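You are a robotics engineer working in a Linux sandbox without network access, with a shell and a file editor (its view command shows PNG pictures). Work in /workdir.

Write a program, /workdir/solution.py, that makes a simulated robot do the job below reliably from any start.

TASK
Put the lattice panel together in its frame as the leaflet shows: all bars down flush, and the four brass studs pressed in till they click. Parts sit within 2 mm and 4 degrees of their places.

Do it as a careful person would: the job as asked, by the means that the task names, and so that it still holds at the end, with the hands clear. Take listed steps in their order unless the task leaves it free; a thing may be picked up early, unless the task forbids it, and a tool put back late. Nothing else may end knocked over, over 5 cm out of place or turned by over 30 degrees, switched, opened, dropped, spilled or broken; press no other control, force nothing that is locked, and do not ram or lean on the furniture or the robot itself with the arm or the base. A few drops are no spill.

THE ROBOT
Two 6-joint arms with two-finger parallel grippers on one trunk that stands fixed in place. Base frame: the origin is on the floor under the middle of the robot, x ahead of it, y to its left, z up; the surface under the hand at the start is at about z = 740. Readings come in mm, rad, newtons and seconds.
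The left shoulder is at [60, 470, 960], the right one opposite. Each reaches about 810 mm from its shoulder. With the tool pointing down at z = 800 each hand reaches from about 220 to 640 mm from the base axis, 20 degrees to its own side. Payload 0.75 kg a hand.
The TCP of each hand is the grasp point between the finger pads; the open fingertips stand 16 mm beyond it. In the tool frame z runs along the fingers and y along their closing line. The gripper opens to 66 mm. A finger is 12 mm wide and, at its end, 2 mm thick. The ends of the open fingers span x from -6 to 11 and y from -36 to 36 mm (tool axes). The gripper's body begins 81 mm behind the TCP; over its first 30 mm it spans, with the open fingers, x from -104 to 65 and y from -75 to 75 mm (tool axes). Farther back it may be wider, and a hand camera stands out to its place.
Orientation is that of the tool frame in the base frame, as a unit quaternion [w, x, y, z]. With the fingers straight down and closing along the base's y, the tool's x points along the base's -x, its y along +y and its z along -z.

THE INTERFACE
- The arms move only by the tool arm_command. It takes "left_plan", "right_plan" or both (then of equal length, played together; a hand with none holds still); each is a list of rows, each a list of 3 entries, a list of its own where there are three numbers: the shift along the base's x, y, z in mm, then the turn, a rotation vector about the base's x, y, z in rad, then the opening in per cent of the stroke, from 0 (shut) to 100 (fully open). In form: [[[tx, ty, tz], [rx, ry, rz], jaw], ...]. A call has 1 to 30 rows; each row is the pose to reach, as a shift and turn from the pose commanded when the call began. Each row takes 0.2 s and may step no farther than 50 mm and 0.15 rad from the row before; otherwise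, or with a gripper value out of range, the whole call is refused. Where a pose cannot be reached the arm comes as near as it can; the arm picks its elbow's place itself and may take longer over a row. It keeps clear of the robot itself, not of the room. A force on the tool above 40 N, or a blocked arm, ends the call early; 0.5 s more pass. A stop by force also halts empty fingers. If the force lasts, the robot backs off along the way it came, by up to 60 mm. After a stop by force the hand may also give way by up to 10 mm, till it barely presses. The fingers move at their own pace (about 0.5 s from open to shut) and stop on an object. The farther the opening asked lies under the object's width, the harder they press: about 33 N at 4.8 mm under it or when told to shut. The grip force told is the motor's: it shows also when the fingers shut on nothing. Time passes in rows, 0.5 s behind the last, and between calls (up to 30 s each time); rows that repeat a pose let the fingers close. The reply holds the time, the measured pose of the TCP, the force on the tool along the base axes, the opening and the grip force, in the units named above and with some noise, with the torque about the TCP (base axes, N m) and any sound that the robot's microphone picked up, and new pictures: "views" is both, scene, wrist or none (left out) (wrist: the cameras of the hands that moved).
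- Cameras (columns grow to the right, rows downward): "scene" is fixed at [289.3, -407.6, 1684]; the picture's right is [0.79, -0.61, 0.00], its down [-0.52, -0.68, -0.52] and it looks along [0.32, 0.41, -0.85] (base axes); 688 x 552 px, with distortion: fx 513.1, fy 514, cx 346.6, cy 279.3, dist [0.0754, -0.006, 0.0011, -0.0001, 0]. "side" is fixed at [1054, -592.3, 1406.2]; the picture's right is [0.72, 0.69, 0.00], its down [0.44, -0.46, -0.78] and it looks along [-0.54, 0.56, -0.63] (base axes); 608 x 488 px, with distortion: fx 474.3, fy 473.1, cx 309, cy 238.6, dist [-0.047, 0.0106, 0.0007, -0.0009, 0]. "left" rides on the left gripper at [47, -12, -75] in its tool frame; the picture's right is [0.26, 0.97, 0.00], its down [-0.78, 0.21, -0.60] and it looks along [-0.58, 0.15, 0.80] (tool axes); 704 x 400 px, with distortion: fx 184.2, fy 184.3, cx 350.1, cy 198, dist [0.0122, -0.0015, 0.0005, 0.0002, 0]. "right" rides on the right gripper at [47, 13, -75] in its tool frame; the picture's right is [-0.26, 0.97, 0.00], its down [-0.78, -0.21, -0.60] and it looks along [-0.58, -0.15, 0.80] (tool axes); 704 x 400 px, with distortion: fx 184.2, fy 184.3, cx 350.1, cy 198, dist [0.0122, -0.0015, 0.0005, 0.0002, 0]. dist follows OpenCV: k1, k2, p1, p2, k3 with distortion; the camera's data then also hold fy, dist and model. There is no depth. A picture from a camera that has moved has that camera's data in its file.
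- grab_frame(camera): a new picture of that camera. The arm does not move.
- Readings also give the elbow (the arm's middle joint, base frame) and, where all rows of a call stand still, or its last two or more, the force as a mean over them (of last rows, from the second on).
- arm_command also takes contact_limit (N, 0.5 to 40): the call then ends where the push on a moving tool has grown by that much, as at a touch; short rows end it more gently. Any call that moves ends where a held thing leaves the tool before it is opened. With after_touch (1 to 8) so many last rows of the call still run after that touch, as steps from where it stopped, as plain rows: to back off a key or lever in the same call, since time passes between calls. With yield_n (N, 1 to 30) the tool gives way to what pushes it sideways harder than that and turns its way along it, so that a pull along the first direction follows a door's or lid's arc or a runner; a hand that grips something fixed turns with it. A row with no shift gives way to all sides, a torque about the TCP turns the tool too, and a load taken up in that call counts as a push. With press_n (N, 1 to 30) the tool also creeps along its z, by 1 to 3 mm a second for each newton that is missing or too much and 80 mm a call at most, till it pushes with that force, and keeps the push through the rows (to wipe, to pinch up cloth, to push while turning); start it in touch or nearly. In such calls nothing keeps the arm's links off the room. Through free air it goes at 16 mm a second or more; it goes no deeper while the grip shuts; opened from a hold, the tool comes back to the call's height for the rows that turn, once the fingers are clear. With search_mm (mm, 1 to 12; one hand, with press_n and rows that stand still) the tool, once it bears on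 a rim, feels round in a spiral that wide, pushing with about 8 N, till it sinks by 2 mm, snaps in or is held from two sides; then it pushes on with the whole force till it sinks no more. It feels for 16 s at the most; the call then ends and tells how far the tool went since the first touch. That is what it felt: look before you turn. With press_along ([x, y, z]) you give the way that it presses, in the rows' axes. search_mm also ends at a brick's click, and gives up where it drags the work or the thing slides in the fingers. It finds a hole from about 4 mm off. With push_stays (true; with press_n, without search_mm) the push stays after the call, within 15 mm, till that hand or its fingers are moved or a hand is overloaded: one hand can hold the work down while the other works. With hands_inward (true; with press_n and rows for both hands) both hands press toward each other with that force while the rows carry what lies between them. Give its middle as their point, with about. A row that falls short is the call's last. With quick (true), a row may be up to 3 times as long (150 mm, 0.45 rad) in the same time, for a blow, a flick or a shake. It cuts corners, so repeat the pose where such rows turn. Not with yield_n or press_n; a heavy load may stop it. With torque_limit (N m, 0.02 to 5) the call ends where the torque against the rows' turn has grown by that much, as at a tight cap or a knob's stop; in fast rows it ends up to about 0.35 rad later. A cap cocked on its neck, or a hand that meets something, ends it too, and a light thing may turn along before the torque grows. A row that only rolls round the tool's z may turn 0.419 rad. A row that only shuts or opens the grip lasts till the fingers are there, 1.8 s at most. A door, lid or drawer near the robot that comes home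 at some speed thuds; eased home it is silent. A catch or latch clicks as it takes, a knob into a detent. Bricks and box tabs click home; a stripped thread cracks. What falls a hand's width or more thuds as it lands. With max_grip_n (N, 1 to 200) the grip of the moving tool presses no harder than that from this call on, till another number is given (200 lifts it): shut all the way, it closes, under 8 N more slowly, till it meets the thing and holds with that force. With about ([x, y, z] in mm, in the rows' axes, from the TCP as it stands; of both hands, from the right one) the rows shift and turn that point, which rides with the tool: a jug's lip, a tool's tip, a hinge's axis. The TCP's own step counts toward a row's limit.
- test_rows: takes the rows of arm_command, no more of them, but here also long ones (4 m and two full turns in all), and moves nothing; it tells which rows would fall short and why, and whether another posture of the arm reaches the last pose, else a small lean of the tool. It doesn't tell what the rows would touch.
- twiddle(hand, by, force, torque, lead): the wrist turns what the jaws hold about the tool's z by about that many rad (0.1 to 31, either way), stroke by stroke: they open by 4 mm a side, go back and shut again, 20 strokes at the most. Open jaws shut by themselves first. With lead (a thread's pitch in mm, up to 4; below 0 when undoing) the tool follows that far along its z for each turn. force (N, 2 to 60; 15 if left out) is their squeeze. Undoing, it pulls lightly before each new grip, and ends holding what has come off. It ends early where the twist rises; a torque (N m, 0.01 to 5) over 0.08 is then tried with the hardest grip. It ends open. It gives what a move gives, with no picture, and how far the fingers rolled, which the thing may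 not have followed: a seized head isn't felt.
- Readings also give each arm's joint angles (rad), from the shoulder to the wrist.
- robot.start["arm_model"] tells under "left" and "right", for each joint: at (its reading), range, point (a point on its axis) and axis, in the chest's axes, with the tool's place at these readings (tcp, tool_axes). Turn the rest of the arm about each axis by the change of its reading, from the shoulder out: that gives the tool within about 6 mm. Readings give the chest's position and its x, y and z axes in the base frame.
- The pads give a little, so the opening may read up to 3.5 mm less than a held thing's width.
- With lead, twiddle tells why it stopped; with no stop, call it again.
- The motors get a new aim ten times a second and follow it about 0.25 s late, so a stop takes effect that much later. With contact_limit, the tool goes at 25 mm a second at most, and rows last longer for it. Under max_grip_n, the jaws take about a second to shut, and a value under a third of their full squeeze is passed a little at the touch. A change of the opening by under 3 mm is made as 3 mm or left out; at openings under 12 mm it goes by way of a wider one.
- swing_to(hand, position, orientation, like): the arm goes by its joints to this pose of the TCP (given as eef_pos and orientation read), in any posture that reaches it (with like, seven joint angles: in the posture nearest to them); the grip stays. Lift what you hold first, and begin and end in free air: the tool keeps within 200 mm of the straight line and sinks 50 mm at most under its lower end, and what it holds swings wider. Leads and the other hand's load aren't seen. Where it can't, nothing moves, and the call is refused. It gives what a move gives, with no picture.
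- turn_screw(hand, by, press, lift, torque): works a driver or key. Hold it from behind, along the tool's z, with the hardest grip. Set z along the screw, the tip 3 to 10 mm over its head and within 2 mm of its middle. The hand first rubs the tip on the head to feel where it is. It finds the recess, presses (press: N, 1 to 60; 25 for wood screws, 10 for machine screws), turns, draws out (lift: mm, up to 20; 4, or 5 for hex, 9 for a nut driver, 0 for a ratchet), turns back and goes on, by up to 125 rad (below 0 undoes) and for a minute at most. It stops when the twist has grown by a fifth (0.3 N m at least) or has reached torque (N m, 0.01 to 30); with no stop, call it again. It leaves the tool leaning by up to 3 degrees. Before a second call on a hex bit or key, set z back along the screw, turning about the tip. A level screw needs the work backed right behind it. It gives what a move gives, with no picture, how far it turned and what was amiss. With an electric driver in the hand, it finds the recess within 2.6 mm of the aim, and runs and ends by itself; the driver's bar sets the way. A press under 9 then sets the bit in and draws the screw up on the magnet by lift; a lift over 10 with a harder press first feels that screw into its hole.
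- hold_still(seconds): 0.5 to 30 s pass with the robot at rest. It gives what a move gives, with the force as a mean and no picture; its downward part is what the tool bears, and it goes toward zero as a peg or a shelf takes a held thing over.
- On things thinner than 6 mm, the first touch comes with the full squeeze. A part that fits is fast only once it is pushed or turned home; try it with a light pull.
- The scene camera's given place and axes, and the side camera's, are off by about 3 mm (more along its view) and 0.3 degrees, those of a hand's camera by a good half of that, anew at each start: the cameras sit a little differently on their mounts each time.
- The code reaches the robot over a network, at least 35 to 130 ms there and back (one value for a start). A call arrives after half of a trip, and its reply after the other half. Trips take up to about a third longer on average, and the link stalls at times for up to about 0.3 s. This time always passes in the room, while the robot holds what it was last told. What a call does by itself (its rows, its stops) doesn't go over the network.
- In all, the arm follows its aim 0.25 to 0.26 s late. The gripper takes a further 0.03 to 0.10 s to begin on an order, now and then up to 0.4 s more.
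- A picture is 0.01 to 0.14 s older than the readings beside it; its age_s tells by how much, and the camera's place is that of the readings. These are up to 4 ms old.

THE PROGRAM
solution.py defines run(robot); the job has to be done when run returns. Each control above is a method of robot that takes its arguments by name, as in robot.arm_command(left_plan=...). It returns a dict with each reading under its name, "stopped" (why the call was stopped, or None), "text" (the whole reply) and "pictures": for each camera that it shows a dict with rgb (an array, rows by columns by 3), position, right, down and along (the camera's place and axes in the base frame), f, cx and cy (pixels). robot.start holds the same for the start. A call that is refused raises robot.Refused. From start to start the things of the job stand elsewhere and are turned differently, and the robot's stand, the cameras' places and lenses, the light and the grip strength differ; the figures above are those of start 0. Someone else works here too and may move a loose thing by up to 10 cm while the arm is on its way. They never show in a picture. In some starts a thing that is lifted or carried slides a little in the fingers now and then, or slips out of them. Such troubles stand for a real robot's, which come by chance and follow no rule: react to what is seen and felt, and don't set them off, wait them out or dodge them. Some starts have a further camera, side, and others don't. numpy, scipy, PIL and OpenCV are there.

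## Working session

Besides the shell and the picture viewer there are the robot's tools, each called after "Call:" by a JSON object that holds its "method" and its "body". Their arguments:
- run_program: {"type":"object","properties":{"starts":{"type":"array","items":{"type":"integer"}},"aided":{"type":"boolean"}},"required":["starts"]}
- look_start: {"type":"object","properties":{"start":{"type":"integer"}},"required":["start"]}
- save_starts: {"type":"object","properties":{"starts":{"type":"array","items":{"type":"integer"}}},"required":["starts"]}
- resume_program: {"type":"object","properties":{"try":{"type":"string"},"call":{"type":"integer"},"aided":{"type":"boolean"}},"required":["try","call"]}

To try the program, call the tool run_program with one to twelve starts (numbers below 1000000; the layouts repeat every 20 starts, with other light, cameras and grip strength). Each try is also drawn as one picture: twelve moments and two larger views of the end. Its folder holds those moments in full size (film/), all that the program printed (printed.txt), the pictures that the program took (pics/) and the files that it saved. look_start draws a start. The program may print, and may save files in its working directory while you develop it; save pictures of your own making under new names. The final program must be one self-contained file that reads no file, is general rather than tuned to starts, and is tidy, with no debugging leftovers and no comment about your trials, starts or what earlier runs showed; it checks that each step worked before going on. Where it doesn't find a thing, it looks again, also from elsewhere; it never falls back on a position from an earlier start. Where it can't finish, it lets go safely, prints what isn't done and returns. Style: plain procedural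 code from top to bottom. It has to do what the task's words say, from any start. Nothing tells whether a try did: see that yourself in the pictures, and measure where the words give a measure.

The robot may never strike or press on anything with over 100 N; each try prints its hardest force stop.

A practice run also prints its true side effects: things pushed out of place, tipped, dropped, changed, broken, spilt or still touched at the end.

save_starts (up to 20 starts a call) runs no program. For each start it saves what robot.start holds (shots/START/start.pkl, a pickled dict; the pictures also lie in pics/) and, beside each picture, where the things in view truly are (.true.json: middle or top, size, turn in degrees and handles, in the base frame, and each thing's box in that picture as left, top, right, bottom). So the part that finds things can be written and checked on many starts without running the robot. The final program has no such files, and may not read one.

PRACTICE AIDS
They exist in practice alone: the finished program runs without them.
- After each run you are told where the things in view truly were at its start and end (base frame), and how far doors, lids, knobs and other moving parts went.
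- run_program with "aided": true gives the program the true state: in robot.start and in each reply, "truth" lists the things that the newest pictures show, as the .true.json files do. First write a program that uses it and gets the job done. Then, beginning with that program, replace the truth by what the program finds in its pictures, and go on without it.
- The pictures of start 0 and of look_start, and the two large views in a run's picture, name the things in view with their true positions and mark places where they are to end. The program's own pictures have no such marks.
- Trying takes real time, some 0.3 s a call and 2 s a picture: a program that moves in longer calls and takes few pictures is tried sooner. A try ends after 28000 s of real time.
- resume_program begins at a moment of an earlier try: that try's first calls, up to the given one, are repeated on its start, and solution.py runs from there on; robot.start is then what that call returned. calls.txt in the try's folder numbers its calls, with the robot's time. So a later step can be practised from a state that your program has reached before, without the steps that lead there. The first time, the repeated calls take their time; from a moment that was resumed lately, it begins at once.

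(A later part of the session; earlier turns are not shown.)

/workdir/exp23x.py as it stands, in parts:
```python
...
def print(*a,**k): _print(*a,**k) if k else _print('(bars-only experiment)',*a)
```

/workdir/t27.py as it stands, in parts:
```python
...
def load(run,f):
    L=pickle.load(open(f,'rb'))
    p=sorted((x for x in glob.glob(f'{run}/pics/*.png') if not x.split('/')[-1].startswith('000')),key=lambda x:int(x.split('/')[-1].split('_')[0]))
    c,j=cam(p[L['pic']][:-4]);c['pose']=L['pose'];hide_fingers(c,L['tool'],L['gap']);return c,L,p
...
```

```bash
cd /workdir; grep -h "  settle" runs/031_*/trace.txt | awk '{print $2,$3}' | sort | uniq -c; python3 - <<'EOF'
exec(open('/workdir/dev.py').read())
B=[];A=[];K=[]
for f in sorted(glob.glob('runs/031_*/drv.pkl')):
    D=pickle.load(open(f,'rb'));k=0
    for p,d in zip(D,D[1:]):
        same=len(d['path'])==1 and p['h']==d['h'] and np.abs(p['path'][-1]-d['path'][-1]).max()<2e-4
        k=k+1 if same else 0
        if same: B.append((d['before']-d['path'][-1])*1e3);A.append((d['after']-d['path'][-1])*1e3);K.append(k)
B,A,K=map(np.array,(B,A,K));print(len(B))
for j in range(6):
    s=''
    for lo,hi in ((0,1),(1,2),(2,3),(3,4.5),(4.5,7),(7,20)):
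        m=(np.abs(B[:,j])>=lo)&(np.abs(B[:,j])<hi);a=A[m,j]*np.sign(B[m,j])
        s+=' | %g-%g n%d %s'%(lo,hi,m.sum(),np.percentile(a,[10,50,90]).round(1) if m.sum()>3 else '')
    print(j,s)
EOF
```

```text
      1 0 False
    330 0 True
    235 1 True
    129 2 True
     49 3 True
     39 4 True
      6 5 False
     28 5 True
966
0  | 0-1 n483 [-0.   0.4  0.8] | 1-2 n260 [-0.3  1.1  1.7] | 2-3 n144 [-0.7  1.7  2.5] | 3-4.5 n67 [-0.2  2.   3.4] | 4.5-7 n11 [0.9 1.9 4.5] | 7-20 n1 
1  | 0-1 n251 [-0.2  0.5  1. ] | 1-2 n215 [0.8 1.4 2.1] | 2-3 n192 [1.  2.1 2.8] | 3-4.5 n149 [-2.6  2.2  3.8] | 4.5-7 n120 [-2.4  0.9  4.4] | 7-20 n39 [-2.6  3.  11.4]
2  | 0-1 n221 [-1.9  0.4  1.5] | 1-2 n151 [-3.6  0.8  2. ] | 2-3 n128 [-5.2 -0.4  2.8] | 3-4.5 n169 [-5.6 -0.5  3.9] | 4.5-7 n169 [-6.1 -0.2  4.7] | 7-20 n128 [-3.8  0.9  7.2]
3  | 0-1 n209 [-4.  -0.   2.8] | 1-2 n191 [-3.9 -0.3  2.9] | 2-3 n167 [-3.9  0.2  3.5] | 3-4.5 n183 [-4.9  0.1  4.2] | 4.5-7 n142 [-4.5  0.5  5.3] | 7-20 n74 [-6.7  1.6  8.2]
4  | 0-1 n196 [-4.7 -0.6  3.3] | 1-2 n186 [-5.3 -0.8  3.7] | 2-3 n153 [-4.7 -0.4  4.4] | 3-4.5 n176 [-3.9 -0.2  4.4] | 4.5-7 n167 [-4.5  0.3  5. ] | 7-20 n88 [-4.5  1.5  7.3]
5  | 0-1 n218 [-3.9  0.2  1.8] | 1-2 n192 [-4.7 -0.2  1.9] | 2-3 n136 [-4.6 -0.5  3. ] | 3-4.5 n175 [-5.5  0.   3.8] | 4.5-7 n173 [-5.3  0.1  5.2] | 7-20 n72 [-5.   3.1  8.8]
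```

```bash
cd /workdir; ls; wc -l src/*.py; cat mk.sh
```

```text
an1.py
an10.py
an11.py
an12.py
an13.py
an14.py
an15.py
an16.py
an17.py
an2.py
an22.py
an23.py
an24.py
an25.py
an26.py
an27.py
an28.py
an29.py
an3.py
an30.py
an31.py
an4.py
an5.py
an6.py
an7.py
an8.py
an9.py
bak
crop.py
dev.py
devtail.py
e1.py
e2.py
e3.py
ed.py
exp1.py
exp10.py
exp11.py
exp12.py
exp13.py
exp2.py
exp20.py
exp21.py
exp22.py
exp23.py
exp23x.py
exp25.py
exp25x.py
exp26.py
exp26x.py
exp27.py
exp3.py
exp4.py
exp5.py
exp6.py
exp7.py
exp8.py
exp9.py
kin.py
lib0.py
lib1.py
mk.sh
mont.py
ov.py
pics
runs
shots
solution.py
src
stair.npy
start0
summ.py
t1.py
t10.py
t11.py
t12.py
t13.py
t14.py
t15.py
t16.py
t17.py
t18.py
t19.py
t19b.py
t2.py
t20.py
t21.py
t22.py
t23.py
t24.py
t25.py
t26.py
t27.py
t28.py
t29.py
t2b.sh
t3.py
t30.py
t31.py
t32.py
t33.py
t34.py
t35.py
t36.py
t4.py
t5.py
t6.py
t7.py
t8.py
t9.py
tv.sh
   71 src/00_head.py
  104 src/10_shapes.py
  220 src/20_vision.py
  206 src/30_arms.py
  107 src/40_look.py
  267 src/50_plan.py
  262 src/55_find.py
  199 src/60_bars.py
  116 src/70_studs.py
   99 src/80_main.py
 1651 total
#!/bin/sh
cat /workdir/src/[0-8]*.py /workdir/devtail.py /workdir/$1 > /workdir/solution.py && python3 -m pyflakes /workdir/solution.py 2>/dev/null | head; python3 -c "import ast;ast.parse(open('/workdir/solution.py').read())"
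```

```bash
cd /workdir; cat src/00_head.py src/10_shapes.py src/20_vision.py
```

```text
"""Assemble the lattice panel: long bars, short bars, then the four studs.

Lengths are in mm, angles in rad unless a name or comment says degrees. A pose is
a 4 x 4 matrix in the base frame.
"""
from contextlib import suppress
from itertools import product

import cv2
import numpy as np
from scipy.spatial import ConvexHull
from scipy.spatial.transform import Rotation

HANDS = ("left", "right")
X, Y, UP = np.eye(3)


# ---------------------------------------------------------------- poses

def turn(vector):
    return Rotation.from_rotvec(vector).as_matrix()


def turn_vector(matrix):
    return Rotation.from_matrix(matrix).as_rotvec()


def pose_of(position, axes=np.eye(3)):
    pose = np.eye(4)
    pose[:3, :3], pose[:3, 3] = axes, position
    return pose


def flat_pose(x, y, z, yaw):
    return pose_of([x, y, z], turn(UP * yaw))


def inverse(pose):
    return pose_of(-pose[:3, :3].T @ pose[:3, 3], pose[:3, :3].T)


def apply(pose, points):
    return np.asarray(points, float) @ pose[:3, :3].T + pose[:3, 3]


def nudged(pose, step):
    """The pose shifted by step[:3] and turned about its own origin by step[3:]."""
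    return pose_of(pose[:3, 3] + step[:3], turn(step[3:]) @ pose[:3, :3])


def turned_about(pose, point, vector):
    return pose_of(point, turn(vector)) @ pose_of(-point) @ pose


def raised(pose, height):
    return pose_of(pose[:3, 3] + UP * height, pose[:3, :3])


def difference(goal, pose):
    """The step that nudges pose onto goal."""
    return np.r_[goal[:3, 3] - pose[:3, 3], turn_vector(goal[:3, :3] @ pose[:3, :3].T)]


def yaw_of(pose):
    return np.arctan2(pose[1, 0], pose[0, 0])


def length(vector):
    return float(np.linalg.norm(vector))


# ---------------------------------------------------------------- the parts

TABLE_Z = 740.0
PITCH = 42.0                    # from one bar of the lattice to the next
HEIGHT, WIDTH = 24.0, 14.0      # section of a bar
NOTCH, CHAMFER = 14.4, 1.5
RAIL, TENON = 26.0, 12.0
LONG_PLACES = PITCH * (np.arange(4) - 1.5)
SHORT_PLACES = PITCH * (np.arange(6) - 2.5)
INNER = np.array([140.0, 98.0])     # half the frame's opening
HEAD_RADIUS, HEAD_HEIGHT, PIN_RADIUS, PIN_LENGTH = 10.3, 14.0, 3.0, 14.0
STUD_TILT = 62.5                # degrees from upright of a stud that lies on its rim and its pin
PROUD = 2.0                     # how high a stud stands in its hole before it is pressed
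HOLDER_HEIGHT, HOLDER_PLACES = 18.0, 52.0 * (np.arange(4) - 1.5)

# Brightness of an upturned face against the table's, and how far the colour leans to red.
LOOKS = {"table": (1.0, 0.0), "frame": (0.8, 0.3), "teak": (1.0, 0.38), "ash": (1.7, 0.2),
         "brass": (1.0, 0.65), "pine": (1.2, 0.3)}


def block(xs, ys, zs):
    return np.array([[x, y, z] for x in xs for y in ys for z in zs], float)


def tooth(x0, x1, ys, root, tip, chamfers=(CHAMFER, CHAMFER)):
    """A block between two notches; the edges of its tip that face them are chamfered."""
    back = np.sign(root - tip)
    outline = [(x0, root), (x1, root), (x0, tip + back * chamfers[0]), (x0 + chamfers[0], tip),
               (x1, tip + back * chamfers[1]), (x1 - chamfers[1], tip)]
    return np.array([[x, y, z] for x, z in outline for y in ys], float)


def teeth(places, end, ys, root, tip, end_chamfer=0.0):
    starts, stops = np.r_[-end, places + NOTCH / 2], np.r_[places - NOTCH / 2, end]
    return [tooth(a, b, ys, root, tip, (end_chamfer if a == -end else CHAMFER, end_chamfer if b == end else CHAMFER))
            for a, b in zip(starts, stops)]


def lathe(outline, sides=20):
    angles = np.arange(sides) * 2 * np.pi / sides
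    return np.array([[r * np.cos(a), r * np.sin(a), z] for r, z in outline for a in angles])


def shape_of(pieces, look, spacing=1.5):
    """A union of convex pieces: their planes for ray casting, and points along their edges."""
    planes, edges = [], []
    for corners in pieces:
        hull = ConvexHull(corners)
        planes.append(np.unique(hull.equations.round(6), axis=0))
        for i, neighbours in enumerate(hull.neighbors):
            for k, j in enumerate(neighbours):
                n, m = hull.equations[i, :3], hull.equations[j, :3]
                if i < j and n @ m < 0.9999:
                    a, b = corners[np.delete(hull.simplices[i], k)]
                    count = max(1, int(length(b - a) / spacing))
                    edges += [np.r_[a + (b - a) * (s + 0.5) / count, (b - a) / length(b - a), n, m, length(b - a) / count]
                              for s in range(count)]
    most = max(len(p) for p in planes)
    edges = np.array(edges)
    return {"planes": np.array([np.resize(p, (most, 4)) for p in planes]), "look": look,
            "low": np.array([p.min(0) for p in pieces]), "high": np.array([p.max(0) for p in pieces]),
            "points": edges[:, :3], "tangents": edges[:, 3:6], "faces": edges[:, 6:12].reshape(-1, 2, 3),
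            "spans": edges[:, 12], "lottery": np.arange(len(edges)) * 0.618034 % 1}


def frame_shape():
    """The frame's x runs along the long bars; its origin is at half its height."""
    pieces, h = [], HEIGHT / 2
    for axis, places in ((0, SHORT_PLACES), (1, LONG_PLACES)):
        along, out = INNER[axis], INNER[1 - axis]
        ends = (-along - RAIL * (axis == 0), along + RAIL * (axis == 0))
        rail = [block(ends, (out + TENON + 0.3, out + RAIL), (-h, h)), block(ends, (out, out + TENON + 0.3), (-h, 0))]
        rail += teeth(places, ends[1], (out, out + TENON + 0.3), 0, h)
        for side in (1, -1):
            pieces += [(p * [1, side, 1])[:, [axis, 1 - axis, 2]] for p in rail]
    return shape_of(pieces, "frame")


def long_bar_shape():
    ys, h = (-WIDTH / 2, WIDTH / 2), HEIGHT / 2
    return shape_of([tooth(0.3 - INNER[0], INNER[0] - 0.3, ys, 0, -h)] + teeth(SHORT_PLACES, INNER[0] + TENON, ys, 0, h), "teak")


def short_bar_shape():
    ys, h, end = (-WIDTH / 2, WIDTH / 2), HEIGHT / 2, INNER[1] + TENON
    return shape_of([block((-end, end), ys, (0, h))] + teeth(LONG_PLACES, INNER[1] - 0.3, ys, 0, -h, CHAMFER), "ash")


def stud_shape():
    """The stud's origin is the middle of its head's underside."""
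    head = lathe([(HEAD_RADIUS, 0)] + [(HEAD_RADIUS * r, HEAD_HEIGHT - 4.5 * r * r) for r in (1, 0.7, 0.25)])
    pin = lathe([(PIN_RADIUS, 0), (PIN_RADIUS, 2 - PIN_LENGTH), (PIN_RADIUS - 1, -PIN_LENGTH)])
    return shape_of([head, pin], "brass", 0.8)


SHAPES = {"frame": frame_shape(), "long": long_bar_shape(), "short": short_bar_shape(), "stud": stud_shape(),
          "holder": shape_of([block((-100, 100), (-18, 18), (-HOLDER_HEIGHT, 0))], "pine")}

# One shut finger in the tool's axes: blade, knuckle and root.
FINGER = [np.vstack([block((-4, 7), (0, 2), (17,)), block((-23, 22), (6, 26), (-52,))]),
          lathe([(12, 6), (12, 26)], 12)[:, [0, 2, 1]] + [15, 0, -47],
          block((-22, 20), (6, 25), (-50, -68, -81))]


# ---------------------------------------------------------------- cameras and model fitting

def camera_of(picture):
    axes = np.array([picture["right"], picture["down"], picture["along"]], float).T
    rgb = cv2.GaussianBlur(picture["rgb"].astype(np.float32), (0, 0), 0.6)
    total = rgb.sum(2)
    grey = (np.ptp(rgb, axis=2) < 0.12 * total) & (total > 0.6 * np.percentile(total, 60)) & (rgb.max(2) < 245)
    table = np.median(rgb[grey], axis=0) if grey.sum() > 500 else np.full(3, 130.0)
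    return {"pose": pose_of(picture["position"], Rotation.from_matrix(axes).as_matrix()),
            "focal": np.array([picture["f"], picture.get("fy", picture["f"])]),
            "centre": np.array([picture["cx"], picture["cy"]]), "dist": picture.get("dist", np.zeros(5)),
            "image": (rgb / table).astype(np.float32), "glare": 235 / table, "hidden": np.zeros(rgb.shape[:2], bool)}


def project(camera, points):
    """Pixels of points that are given in the camera's own axes."""
    depth = np.maximum(points[..., 2], 1e-3)
    x, y = np.clip(points[..., 0] / depth, -2.6, 2.6), np.clip(points[..., 1] / depth, -2.6, 2.6)
    k1, k2, p1, p2, k3 = camera["dist"]
    r2 = x * x + y * y
    radial = 1 + r2 * (k1 + r2 * (k2 + r2 * k3))
    u = x * radial + 2 * p1 * x * y + p2 * (r2 + 2 * x * x)
    v = y * radial + p1 * (r2 + 2 * y * y) + 2 * p2 * x * y
    return np.stack([u, v], -1) * camera["focal"] + camera["centre"]


def in_view(camera, pixels):
    rows, columns = camera["hidden"].shape
    u, v = pixels[..., 0].round().astype(int), pixels[..., 1].round().astype(int)
    inside = (u > 2) & (u < columns - 3) & (v > 2) & (v < rows - 3)
    return inside & ~camera["hidden"][v.clip(0, rows - 1), u.clip(0, columns - 1)]


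def hide(camera, points, margin):
    """Mark the outline of a convex thing as hiding what lies behind it."""
    points = apply(inverse(camera["pose"]), points)
    points = points[points[:, 2] > 3]
    if len(points) > 2:
        mask = np.zeros(camera["hidden"].shape, np.uint8)
        outline = cv2.convexHull(project(camera, points).round().astype(np.int32))
        cv2.fillConvexPoly(mask, outline, 1)
        cv2.polylines(mask, [outline], True, 1, 2 * margin)
        camera["hidden"] |= mask > 0


def hide_fingers(camera, tool, opening):
    for piece in FINGER:
        for side in (1, -1):
            hide(camera, apply(tool, (piece + [0, opening / 2, 0]) * [1, side, 1]), 4)


def sample(image, pixels):
    pixels = pixels.astype(np.float32)
    return cv2.remap(image, pixels[..., 0], pixels[..., 1], cv2.INTER_LINEAR, borderMode=cv2.BORDER_REPLICATE)


def tone(rgb):
    """Log brightness and (weighted) redness of colours that are relative to the table's."""
    redness = (rgb[..., 0] - rgb[..., 2]) / (rgb[..., 0] + rgb[..., 2] + 0.08)
    return np.stack([np.log(rgb.mean(-1) + 0.04), 2.5 * redness], -1)


def cast(origin, rays, things):
    """For each ray: how far it gets, the thing it meets (-1: the table) and that face's normal."""
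    far = np.where(rays[:, 2] < -1e-6, (TABLE_Z - origin[2]) / np.minimum(rays[:, 2], -1e-6), 1e6)
    met, normals = np.full(len(rays), -1), np.tile(UP, (len(rays), 1))
    for index, thing in enumerate(things):
        shape, axes = SHAPES[thing["kind"]], thing["pose"][:3, :3]
        start, way = apply(inverse(thing["pose"]), origin), rays @ axes + 1e-9
        a, b = (shape["low"].min(0) - start) / way, (shape["high"].max(0) - start) / way
        near = np.flatnonzero(np.minimum(a, b).max(1).clip(0) < np.maximum(a, b).min(1))
        a, b = (shape["low"] - start) / way[near, None], (shape["high"] - start) / way[near, None]
        ray, piece = np.nonzero(np.minimum(a, b).max(2).clip(0) < np.maximum(a, b).min(2))
        ray, planes = near[ray], shape["planes"][piece]
        slope = np.einsum("nkj,nj->nk", planes[..., :3], way[ray]) + 1e-12
        crossing = -(planes[..., :3] @ start + planes[..., 3]) / slope
        entries = np.where(slope < 0, crossing, -np.inf)
        entry = entries.max(1)
        hit = np.flatnonzero((entry > 0) & (entry < np.where(slope > 0, crossing, np.inf).min(1)) & (entry < far[ray]))
        hit = hit[np.argsort(-entry[hit])]
        far[ray[hit]], met[ray[hit]] = entry[hit], index
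        normals[ray[hit]] = planes[hit, entries[hit].argmax(1), :3] @ axes.T
    return far, met, normals


def expected_tone(things, met, normals):
    looks = np.array([LOOKS[SHAPES[t["kind"]]["look"]] for t in things] + [LOOKS["table"]])[met]
    shade = np.where(looks[:, 1] > 0.6, 0.9, 0.42 + 0.58 * normals[:, 2].clip(0) ** 1.5)
    return np.stack([np.log(looks[:, 0] * shade + 0.04), 2.5 * looks[:, 1]], -1)


def edge_points(camera, things, gap=4.0):
    """Points on the edges that the camera should see, with the change of tone across each."""
    eye, to_camera = camera["pose"][:3, 3], inverse(camera["pose"])
    found = [np.zeros((0, 9))]
    for index, thing in enumerate(things):
        if thing.get("unsure") or thing.get("backdrop"):
            continue
        shape, placed = SHAPES[thing["kind"]], to_camera @ thing["pose"]
        points = apply(placed, shape["points"])
        facing = np.einsum("nkj,nj->nk", shape["faces"] @ placed[:3, :3].T, points) < 0
        crease = (shape["faces"][:, 0] * shape["faces"][:, 1]).sum(1) < 0.8
        keep = np.flatnonzero((points[:, 2] > 12) & ((facing[:, 0] != facing[:, 1]) | (facing[:, 0] & crease)))
        pixels = project(camera, points[keep])
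        along = project(camera, points[keep] + 0.1 * shape["tangents"][keep] @ placed[:3, :3].T) - pixels
        size = np.linalg.norm(along, axis=1) + 1e-9
        ok = in_view(camera, pixels) & (shape["lottery"][keep] * gap < 10 * size * shape["spans"][keep])
        found.append(np.c_[np.full(len(keep), index), shape["points"][keep], points[keep], along[:, ::-1] * [-1, 1] / size[:, None]][ok])
    found = np.vstack(found)
    owner, points, across = found[:, 0].astype(int), found[:, 4:7], found[:, 7:9]
    aside = np.c_[across / camera["focal"], np.zeros(len(found))] * points[:, 2:]
    rays = np.vstack([points, points - aside, points + aside]) @ camera["pose"][:3, :3].T
    far, met, normals = cast(eye, rays, things)
    tones = expected_tone(things, met, normals).reshape(3, -1, 2)
    step, met = tones[2] - tones[1], met.reshape(3, -1)
    unsure = np.array([bool(t.get("unsure")) for t in things] + [False])
    ok = (far[:len(found)] > 1 - 0.4 / np.linalg.norm(points, axis=1)) & (np.linalg.norm(step, axis=1) > 0.25)
    ok &= ((met[1] == owner) | (met[2] == owner)) & ~unsure[met[1]] & ~unsure[met[2]]
    return {"owner": owner[ok], "local": found[ok, 1:4], "across": across[ok], "step": step[ok], "tones": tones[1:, ok]}


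def edge_profiles(camera, edges, pixels, reach):
    """How well each pixel across each edge point looks like that edge, and where its steepest spot is."""
    offsets = np.arange(-reach - 3, reach + 4)
    across = edges["across"][:, None]
    line = pixels[:, None] + offsets[None, :, None] * across
    rgb = sum(sample(camera["image"], line + k * across[..., ::-1] * [-1, 1]) for k in (-1, 0, 1)) / 3
    slope = np.linalg.norm(rgb[:, 2:] - rgb[:, :-2], axis=2)
    before, here, after = slope[:, 1:-3], slope[:, 2:-2], slope[:, 3:-1]
    tones = tone(rgb)
    change = (tones[:, 5:-1] + tones[:, 4:-2] - tones[:, 2:-4] - tones[:, 1:-5]) / 2
    size = np.linalg.norm(change, axis=2) + 1e-6
    wanted = np.linalg.norm(edges["step"], axis=1)[:, None]
    agreement = np.einsum("nsj,nj->ns", change, edges["step"]) / size / wanted
    score = ((agreement - 0.3) / 0.5).clip(0, 1) * (size / (0.45 * wanted)).clip(0, 1) ** 2
    score *= (here >= before) & (here > after) & in_view(camera, line[:, 3:-3])
    exact = offsets[3:-3] + 0.5 * (after - before) / np.maximum(2 * here - before - after, 1e-6)
    return score, exact


def edge_pixels(camera, things, edges):
    poses = np.array([t["pose"] for t in things])[edges["owner"]]
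    arms = np.einsum("nij,nj->ni", poses[:, :3, :3], edges["local"])
    points = apply(inverse(camera["pose"]), arms + poses[:, :3, 3])
    return project(camera, points), points, arms


def fit(camera, things, spread, reaches=(14, 10, 7, 5, 3, 2, 2)):
    """Move the camera and the things till their edges lie on the picture's.

    spread is a 6 x k matrix whose columns are the likely errors of the camera's pose; a thing's own
    "spread" is the same for it. Each thing gets "seen" (edge points in view) and "match" (the share
    of them that the picture bears out).
    """
    movers = [camera] + things
    bases = [spread] + [t.get("spread", np.zeros((6, 0))) for t in things]
    first = np.cumsum([0] + [b.shape[1] for b in bases])
    state, stiffness = np.zeros(first[-1]), np.eye(first[-1])
    for reach in reaches:
        edges = edge_points(camera, things, 4.0 if reach < 6 else 7.0)
        owner = edges["owner"]
        if len(owner) == 0:
            break
        start = edge_pixels(camera, things, edges)[0]
        score, exact = edge_profiles(camera, edges, start, reach + 1)
        for width in np.array([0.7, 0.5, 0.35, 0.3]) * reach:
            pixels, points, arms = edge_pixels(camera, things, edges)
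            misses = exact - ((pixels - start) * edges["across"]).sum(1)[:, None]
            weights = score * np.exp(-0.5 * (misses / width) ** 2)
            rows, best = np.arange(len(owner)), weights.argmax(1)
            miss, weight = misses[rows, best], weights[rows, best] / (2.0 * width) ** 2
            pull = edges["across"] * camera["focal"] / points[:, 2:]
            pull = np.c_[pull, -(pull * points[:, :2]).sum(1) / points[:, 2]] @ camera["pose"][:3, :3].T
            rays = points @ camera["pose"][:3, :3].T
            jacobian = np.zeros((len(owner), first[-1]))
            jacobian[:, :first[1]] = -np.c_[pull, np.cross(rays, pull)] @ spread
            for index in range(len(things)):
                mine = owner == index
                jacobian[mine, first[index + 1]:first[index + 2]] = np.c_[pull[mine], np.cross(arms[mine], pull[mine])] @ bases[index + 1]
            stiffness = jacobian.T @ (jacobian * weight[:, None]) + np.eye(first[-1])
            change = np.linalg.solve(stiffness, jacobian.T @ (weight * miss) - state)
            state += change
            for mover, basis, a, b in zip(movers, bases, first, first[1:]):
                mover["pose"] = nudged(mover["pose"], basis @ change[a:b])
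    covariance = np.linalg.inv(stiffness)
    good = np.zeros(0, bool) if len(owner) == 0 else (np.abs(miss) < 1.0) & (score[rows, best] > 0.3)
    for index, (mover, basis, a, b) in enumerate(zip(movers, bases, first, first[1:])):
        mine = (owner == index - 1) if index else np.ones(len(owner), bool)
        mover["seen"], mover["match"] = int(mine.sum()), good[mine].sum() / max(mine.sum(), 1)
        mover["doubt"] = basis @ covariance[a:b, a:b] @ basis.T


def best_steps(camera, things, mover, spread, count=3):
    """Nudges of the camera or of one thing, out of many within the spread, that suit the picture best."""
    edges = edge_points(camera, things, 6.0)
    mine = np.flatnonzero([mover is camera or mover is things[i] for i in edges["owner"]])
    if len(mine) < 8:
        return [np.zeros(6)]
    edges = {key: edges[key][mine[::1 + len(mine) // 260]] for key in ("owner", "local", "across", "step")}
    _, points, arms = edge_pixels(camera, things, edges)
    axes, dice = camera["pose"][:3, :3], np.random.default_rng(0)
    levers = points @ axes.T if mover is camera else arms
    tones, wanted = tone(camera["image"]), edges["step"] / (edges["step"] ** 2).sum(1)[:, None]
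    tries = dice.normal(size=(2400, spread.shape[1]))
    for blur, scatter in ((2.5, 0.3), (2.0, 0.15), (1.3, 0.07), (1.0, 0.0)):
        steps = tries @ spread.T * (-1 if mover is camera else 1)
        moved = points + (steps[:, None, :3] + np.cross(steps[:, None, 3:], levers)) @ axes
        pixels, soft = project(camera, moved), cv2.GaussianBlur(tones, (0, 0), blur)
        change = sample(soft, pixels + 1.3 * blur * edges["across"]) - sample(soft, pixels - 1.3 * blur * edges["across"])
        scores = np.where(in_view(camera, pixels), (change * wanted).sum(2).clip(-0.2, 0.6), 0.1).mean(1)
        tries = tries[np.argsort(0.002 * (tries ** 2).sum(1) - scores)]
        if scatter:
            tries = np.repeat(tries[:50], 20, axis=0) + scatter * dice.normal(size=(1000, spread.shape[1]))
    chosen = [tries[0]]
    for candidate in tries[:500]:
        if len(chosen) < count and min(length(candidate - c) for c in chosen) > 0.8:
            chosen.append(candidate)
    return [spread @ c for c in chosen]
```

```bash
cd /workdir; cat src/30_arms.py src/40_look.py
```

```text
# ---------------------------------------------------------------- the arms

STROKE = 66.0
TOUCH = np.zeros(3)             # the force of a move that may end against something
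TIP = 17.0                      # from the TCP to the fingertips
FRICTION = np.array([5.0, 16.0, 8.5, 3.0, 2.5, 5.0]) * 1e-3    # how far an aim must lead its joint to move it
SAG = np.array([0.0, 4.6, 2.8, 8.0, 7.0, 0.0]) * 1e-5         # rad for each mm of lever
STIFFNESS = np.array([43.0, 265.0, 227.0, 10.4, 37.0, 10.4]) * 1e3     # N mm for each rad

# Likely errors of the readings: of each joint, then (shift and turn) of the shoulder's place, of the
# camera on its mount, and what is left over at one spot. An arm's "errors" are learnt from its pictures.
ERROR_SIZES = np.r_[0.02, 0.012, 0.015, 0.05, 0.015, 0.05, 10.0, 10.0, 4.0, np.repeat([0.006, 2.0, 0.004, 0.5, 0.0025], 3)]


def arm_of(robot, hand):
    model, chest = robot.start["arm_model"][hand], np.array(robot.start["chest position"])
    used = np.flatnonzero(np.any(model["axis"], axis=1))
    axes = np.array(model["axis"])[used]
    arm = {"robot": robot, "hand": hand, "used": used,
           "at": np.array(model["at"])[used], "range": np.array(model["range"])[used],
           "axes": axes / np.linalg.norm(axes, axis=1)[:, None], "points": np.array(model["point"])[used] + chest,
           "tool": pose_of(model["tcp"] + chest, Rotation.from_matrix(np.transpose(model["tool_axes"])).as_matrix()),
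           "good looks": 0, "clicks": 0, "opening": STROKE, "lag": np.zeros(6), "errors": np.zeros(24), "doubt": np.diag(ERROR_SIZES ** 2)}
    arm["forearm"] = length(arm["tool"][:3, 3] - arm["points"][4])
    take_reading(arm, robot.start)
    arm["mount"] = inverse(arm["read"]) @ camera_of(robot.start["pictures"][hand])["pose"]
    return arm


def forward(arm, joints):
    """The tool's pose by the arm's model, and each joint's axis and place."""
    pose, axes, places = np.eye(4), np.zeros((6, 3)), np.zeros((6, 3))
    for i, spin in enumerate(turn(arm["axes"] * (joints - arm["at"])[:, None])):
        point = arm["points"][i]
        axes[i], places[i] = pose[:3, :3] @ arm["axes"][i], apply(pose, point)
        pose = pose @ pose_of(point - spin @ point, spin)
    return pose @ arm["tool"], axes, places


def jacobian_of(arm, joints):
    pose, axes, places = forward(arm, joints)
    return pose, np.vstack([np.cross(axes, pose[:3, 3] - places).T, axes.T])


def carried(offset):
    """Turns a nudge about one point into the same nudge about a point that lies offset from it."""
    matrix = np.eye(6)
    matrix[:3, 3:] = np.cross(np.eye(3), offset).T
    return matrix


def drift(arm, pose):
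    return carried(pose[:3, 3] - arm["points"][1]) @ arm["errors"][6:12] + arm["errors"][18:]


def tool_pose(arm, joints=None):
    """Where the tool truly is at these readings (or at the latest)."""
    pose = forward(arm, (arm["joints"] if joints is None else joints) + arm["errors"][:6])[0]
    return nudged(pose, drift(arm, pose))


def solve(arm, goal):
    """The readings at which the tool is truly at the goal, elbow up; None if it is out of reach."""
    pose = nudged(goal, -drift(arm, goal))
    shoulder, elbow, wrist = arm["points"][[1, 2, 4]]
    upper, lower = length(elbow - shoulder), length(wrist - elbow)
    ray = pose[:3, 3] - pose[:3, 2] * arm["forearm"] - shoulder
    if not 200 < length(ray) < upper + lower - 2:
        return None
    joints = arm["at"].copy()
    for sign, span in ((-1, wrist - shoulder), (1, ray)):
        reach = length(span)
        rise = np.arcsin(span[2] / reach) + np.arccos((upper ** 2 + reach ** 2 - lower ** 2) / (2 * upper * reach))
        bend = np.arccos((reach ** 2 - upper ** 2 - lower ** 2) / (2 * upper * lower))
        joints[:3] += sign * np.array([np.arctan2(span[1], span[0]) * arm["axes"][0, 2], -rise, bend])
    joints[3:] = 0
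    rest = forward(arm, joints)[0][:3, :3].T @ pose[:3, :3]
    joints[3:] = np.arctan2(rest[1, 2], rest[0, 2]), np.arccos(rest[2, 2].clip(-1, 1)), np.arctan2(rest[2, 1], -rest[2, 0])
    joints[[3, 5]] *= arm["axes"][0, 2]
    reached, jacobian = jacobian_of(arm, joints)
    joints += np.linalg.solve(jacobian.T @ jacobian + 1e-4 * np.eye(6), jacobian.T @ difference(pose, reached)) - arm["errors"][:6]
    inside = np.all((joints > arm["range"][:, 0] + 0.04) & (joints < arm["range"][:, 1] - 0.04))
    return joints if inside else None


def sag(arm, joints):
    """How far each joint comes to rest beyond its aim."""
    pose, axes, places = forward(arm, joints)
    weight_at = 0.75 * places[4] + 0.25 * pose[:3, 3]
    return -SAG * np.cross(axes, weight_at - places)[:, 2] + arm["lag"]


def effort(arm, joints, force):
    """How far the aims must lie beyond the joints for the fingertips to push with this force."""
    pose, axes, places = forward(arm, joints)
    return np.cross(axes, apply(pose, UP * TIP) - places) @ force / STIFFNESS


def take_reading(arm, reply):
    w, x, y, z = reply[arm["hand"] + "_orientation"]
    arm["read"] = pose_of(reply[arm["hand"] + "_eef_pos"], Rotation.from_quat([x, y, z, w]).as_matrix())
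    joints = np.array(reply[arm["hand"] + "_joint angles"])[arm["used"]]
    pose, jacobian = jacobian_of(arm, joints)
    weights = np.array([3.0, 3.0, 3.0, 800.0, 800.0, 800.0])
    jacobian = jacobian * weights[:, None]
    arm["joints"] = joints + np.linalg.solve(jacobian.T @ jacobian + 1e6 * np.eye(6), jacobian.T @ (weights * difference(arm["read"], pose)))
    arm["gap"], arm["force"] = reply[arm["hand"] + "_opening"], np.array(reply[arm["hand"] + "_contact_force"])


def take_control(arm):
    """Give the arm an aim that is known, where it stands: rows are told from the last aim."""
    arm["aim"] = arm["joints"] - sag(arm, arm["joints"])
    pose, like = forward(arm, arm["aim"])[0], np.zeros(7)
    like[arm["used"]] = arm["aim"]
    x, y, z, w = Rotation.from_matrix(pose[:3, :3]).as_quat()
    with suppress(arm["robot"].Refused):
        take_reading(arm, arm["robot"].swing_to(hand=arm["hand"], position=pose[:3, 3].tolist(), orientation=[w, x, y, z], like=like.tolist()))


def rows_between(arm, start, goal, speed):
    """Joint angles on the way from start to goal, no more than one row's step apart."""
    marks = [forward(arm, start + (goal - start) * share)[0] for share in (0, 0.5, 1)]
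    step = 2 * np.max([np.abs(difference(a, b)) for a, b in zip(marks, marks[1:])], axis=0)
    count = int(np.ceil(max(length(step[:3]) / speed, length(step[3:]) / (0.003 * max(speed, 36)), 0.01)))
    return list(start + (goal - start) * np.arange(1, count + 1)[:, None] / count)


def send(arm, aims, opening=None):
    """Play joint aims, one a row. Tells whether they were played to the end."""
    aims = sum((rows_between(arm, a, b, 47) for a, b in zip([arm["aim"]] + aims, aims)), [])
    arm["opening"] = arm["opening"] if opening is None else opening
    for first in range(0, len(aims), 30):
        start, part = forward(arm, arm["aim"])[0], aims[first:first + 30]
        steps = [difference(forward(arm, aim)[0], start) for aim in part]
        rows = [[step[:3].tolist(), step[3:].tolist(), 100 * arm["opening"] / STROKE] for step in steps]
        try:
            reply = arm["robot"].arm_command(**{arm["hand"] + "_plan": rows})
        except arm["robot"].Refused:
            return False
        take_reading(arm, reply)
        arm["aim"] = part[-1].copy()
        arm["clicks"] += any(word in str(reply.get("heard")) for word in ("snap", "click"))
        if reply["stopped"] or any("out of reach" in key for key in reply):
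            take_control(arm)
            return False
    return True


def drive(arm, path, speed=36.0, opening=None, force=None):
    """Take the joints along a path, leading each by its friction, and end with that lead taken off.

    A force is given where something may be touched. Moves in free air teach the arm its lag.
    """
    aims, here, lead = [], arm["joints"], np.zeros(6)
    push = 0 if force is None else effort(arm, path[-1], force)
    for goal in path:
        lead = (lead + 4 * (goal - here)).clip(-FRICTION, FRICTION)
        aims += [joints - sag(arm, joints) + lead + push for joints in rows_between(arm, here, goal, speed)]
        here = goal
    played = send(arm, aims + [aims[-1], here - sag(arm, here) + push], opening)
    if played and force is None:
        arm["lag"] += 0.15 * (arm["joints"] - here).clip(-0.01, 0.01)
    return played


def path_between(arm, start, goal):
    """Joint angles that take the wrist along a straight line while the tool turns evenly; None if there are none."""
    wrists = [pose[:3, 3] - pose[:3, 2] * arm["forearm"] for pose in (start, goal)]
    spin = difference(goal, start)[3:]
    count = int(np.ceil(max(length(wrists[1] - wrists[0]) / 70, length(spin) / 0.22, 0.01)))
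    path = []
    for share in np.arange(1, count + 1) / count:
        axes = turn(spin * share) @ start[:3, :3]
        path.append(solve(arm, pose_of(wrists[0] + (wrists[1] - wrists[0]) * share + axes[:, 2] * arm["forearm"], axes)))
        if path[-1] is None:
            return None
    return path


def path_through(arm, goals):
    path = [arm["joints"]]
    for start, goal in zip([tool_pose(arm)] + goals, goals):
        leg = path_between(arm, start, goal)
        if leg is None:
            return None
        path += leg
    return path[1:] if np.abs(np.diff(path, axis=0)).max() < 1.2 else None


def move(arm, *goals, **options):
    path = path_through(arm, list(goals))
    return path is not None and drive(arm, path, **options)


def settle(arm, goal, place, limits, reach=0.0, **options):
    """Bring the tool to its goal, till the points reach away from place along its x are within limits along its axes."""
    ends, joints = apply(place, [[reach, 0, 0], [-reach, 0, 0]]), solve(arm, goal)
    for tries_left in range(5, -1, -1):
        miss = (apply(tool_pose(arm) @ inverse(goal), ends) - ends) @ place[:3, :3]
        if np.all(np.abs(miss) < limits) or joints is None or not tries_left:
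            return np.all(np.abs(miss) < 2 * np.array(limits))
        drive(arm, [joints], **options)


def grip(arm, opening):
    return send(arm, [arm["aim"]] * 2, opening)


# ---------------------------------------------------------------- looking

def spread_in(axes, sizes):
    return (np.kron(np.eye(2), axes) * sizes)[:, np.flatnonzero(sizes)]


LYING_STUD = spread_in(np.eye(3), (3, 3, 0, 0, 0, 0.25))


def spread_of(thing):
    """The ways in which a thing may lie off its believed pose."""
    if thing["kind"] == "stud" and not upright(thing["pose"]):
        return LYING_STUD
    sizes = {"loose": (3, 3, 3, 0, 0.02, 0.015) if perched(thing) else (3, 3, 0, 0, 0, 0.015), "home": (0.4, 0.4, 0, 0, 0, 0.002)}
    return spread_in(turn(UP * yaw_of(thing["pose"])), sizes.get(thing["state"], np.zeros(6)))


def look(arm, things):
    """Take a picture with the arm's camera; learn from it where the arm and the things in view are."""
    camera = camera_of(arm["robot"].grab_frame(camera=arm["hand"])["pictures"][arm["hand"]])
    errors, doubt = arm["errors"], arm["doubt"]
    errors[18:], doubt[18:], doubt[:, 18:] = 0, 0, 0
    doubt[18:, 18:] = np.diag(ERROR_SIZES[18:] ** 2)
    tool = tool_pose(arm)
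    camera["pose"] = expected = tool @ nudged(arm["mount"], errors[12:18])
    hide_fingers(camera, tool, arm["gap"])
    at_camera = carried(expected[:3, 3] - tool[:3, 3])
    effect = np.hstack([at_camera @ jacobian_of(arm, arm["joints"] + errors[:6])[1], carried(expected[:3, 3] - arm["points"][1]),
                        np.kron(np.eye(2), tool[:3, :3]), at_camera])
    prior = effect @ doubt @ effect.T
    spread = np.linalg.cholesky(prior)
    for thing in things:
        thing.update(spread=spread_of(thing), unsure=thing["state"] == "held", seen=0, match=0.0)
        if thing["unsure"]:
            thing["pose"] = tool @ thing["grip"]
    best = None
    for step in ([np.zeros(6)] if np.trace(prior[3:, 3:]) < 0.012 ** 2 else best_steps(camera, things, camera, spread)):
        trial = dict(camera, pose=nudged(expected, step)), [dict(thing) for thing in things]
        fit(*trial, spread, (10, 7, 5, 3, 2, 2))
        best = trial if best is None or trial[0]["match"] > best[0]["match"] else best
        if best[0]["match"] > 0.6:
            break
    camera, found = best
    if camera["match"] > 0.45:
        gain = doubt @ effect.T @ np.linalg.inv(prior)
        errors += gain @ difference(camera["pose"], expected)
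        doubt += gain @ (camera["doubt"] - prior) @ gain.T
        arm["good looks"] += 1
    else:
        camera["pose"] = expected
    for thing, now in zip(things, found):
        thing.update(seen=now["seen"], match=now["match"])
        if camera["match"] > 0.45 and now["seen"] > 15 and now["match"] > 0.45:
            thing["pose"] = now["pose"]
    return camera


def support(thing):
    """How strongly the last picture spoke for a thing's pose, from 0 to 1."""
    return thing["match"] * thing["seen"] / (thing["seen"] + 20)


def refit(camera, things, thing, guesses, spread, reaches=(7, 5, 3, 2, 2)):
    """A copy of the thing, fitted to the picture from the best of the guessed poses."""
    backdrop = [dict(other, backdrop=True, spread=np.zeros((6, 0))) for other in things if other is not thing]
    trials = [dict(thing, pose=guess, spread=spread, unsure=False) for guess in guesses]
    for trial in trials:
        fit(dict(camera), [trial] + backdrop, np.zeros((6, 0)), reaches)
    return max(trials, key=support)


def make_sure(camera, things, part):
    """Search round a part's believed pose if the picture did not bear that out. Tells whether it is seen."""
    if part["match"] < 0.5 or camera["match"] <= 0.45:
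        spread, alone = 2.5 * spread_of(part), [dict(thing, backdrop=thing is not part) for thing in things]
        steps = best_steps(camera, alone, next(thing for thing in alone if not thing["backdrop"]), spread)
        found = refit(camera, things, part, [nudged(part["pose"], step) for step in steps], spread)
        if found["seen"] > 15 and found["match"] > max(0.5, part["match"] + 0.15):
            part.update(pose=found["pose"], seen=found["seen"], match=found["match"])
    return part["seen"] > 15 and part["match"] > 0.45


def cross_edges(camera, things, bar, pose):
    """Of the points on the ends and notches of a bar at this pose: how many the picture bears out, and how many are in view."""
    trial = [dict(bar, pose=pose)] + [dict(thing, backdrop=True) for thing in things if thing is not bar]
    edges = edge_points(camera, trial, 2.0)
    if len(edges["owner"]) == 0:
        return 0, 0
    pixels = edge_pixels(camera, trial, edges)[0]
    motion = edge_pixels(camera, trial, dict(edges, local=edges["local"] + X))[0] - pixels
    crossing = np.abs((motion * edges["across"]).sum(1))
    score, exact = edge_profiles(camera, edges, pixels, 3)
    score = (score * (np.abs(exact) < 1 + crossing[:, None])).max(1)[crossing > 0.3 * np.linalg.norm(motion, axis=1)]
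    return score.sum(), len(score)


def align(camera, things, bar):
    """Shift a bar along itself if its ends and notches then suit the picture clearly better. Tells whether they suit it."""
    def merit(pose):
        return np.dot(cross_edges(camera, things, bar, pose), (1, -0.3))

    best = max((bar["pose"] @ pose_of(X * shift) for shift in range(-100, 101, 2)), key=merit)
    if merit(best) > max(merit(bar["pose"]) + 8, 2):
        bar["pose"] = refit(camera, things, bar, [best], spread_of(bar))["pose"]
    return merit(bar["pose"]) > 0 or cross_edges(camera, things, bar, bar["pose"])[1] < 18
```

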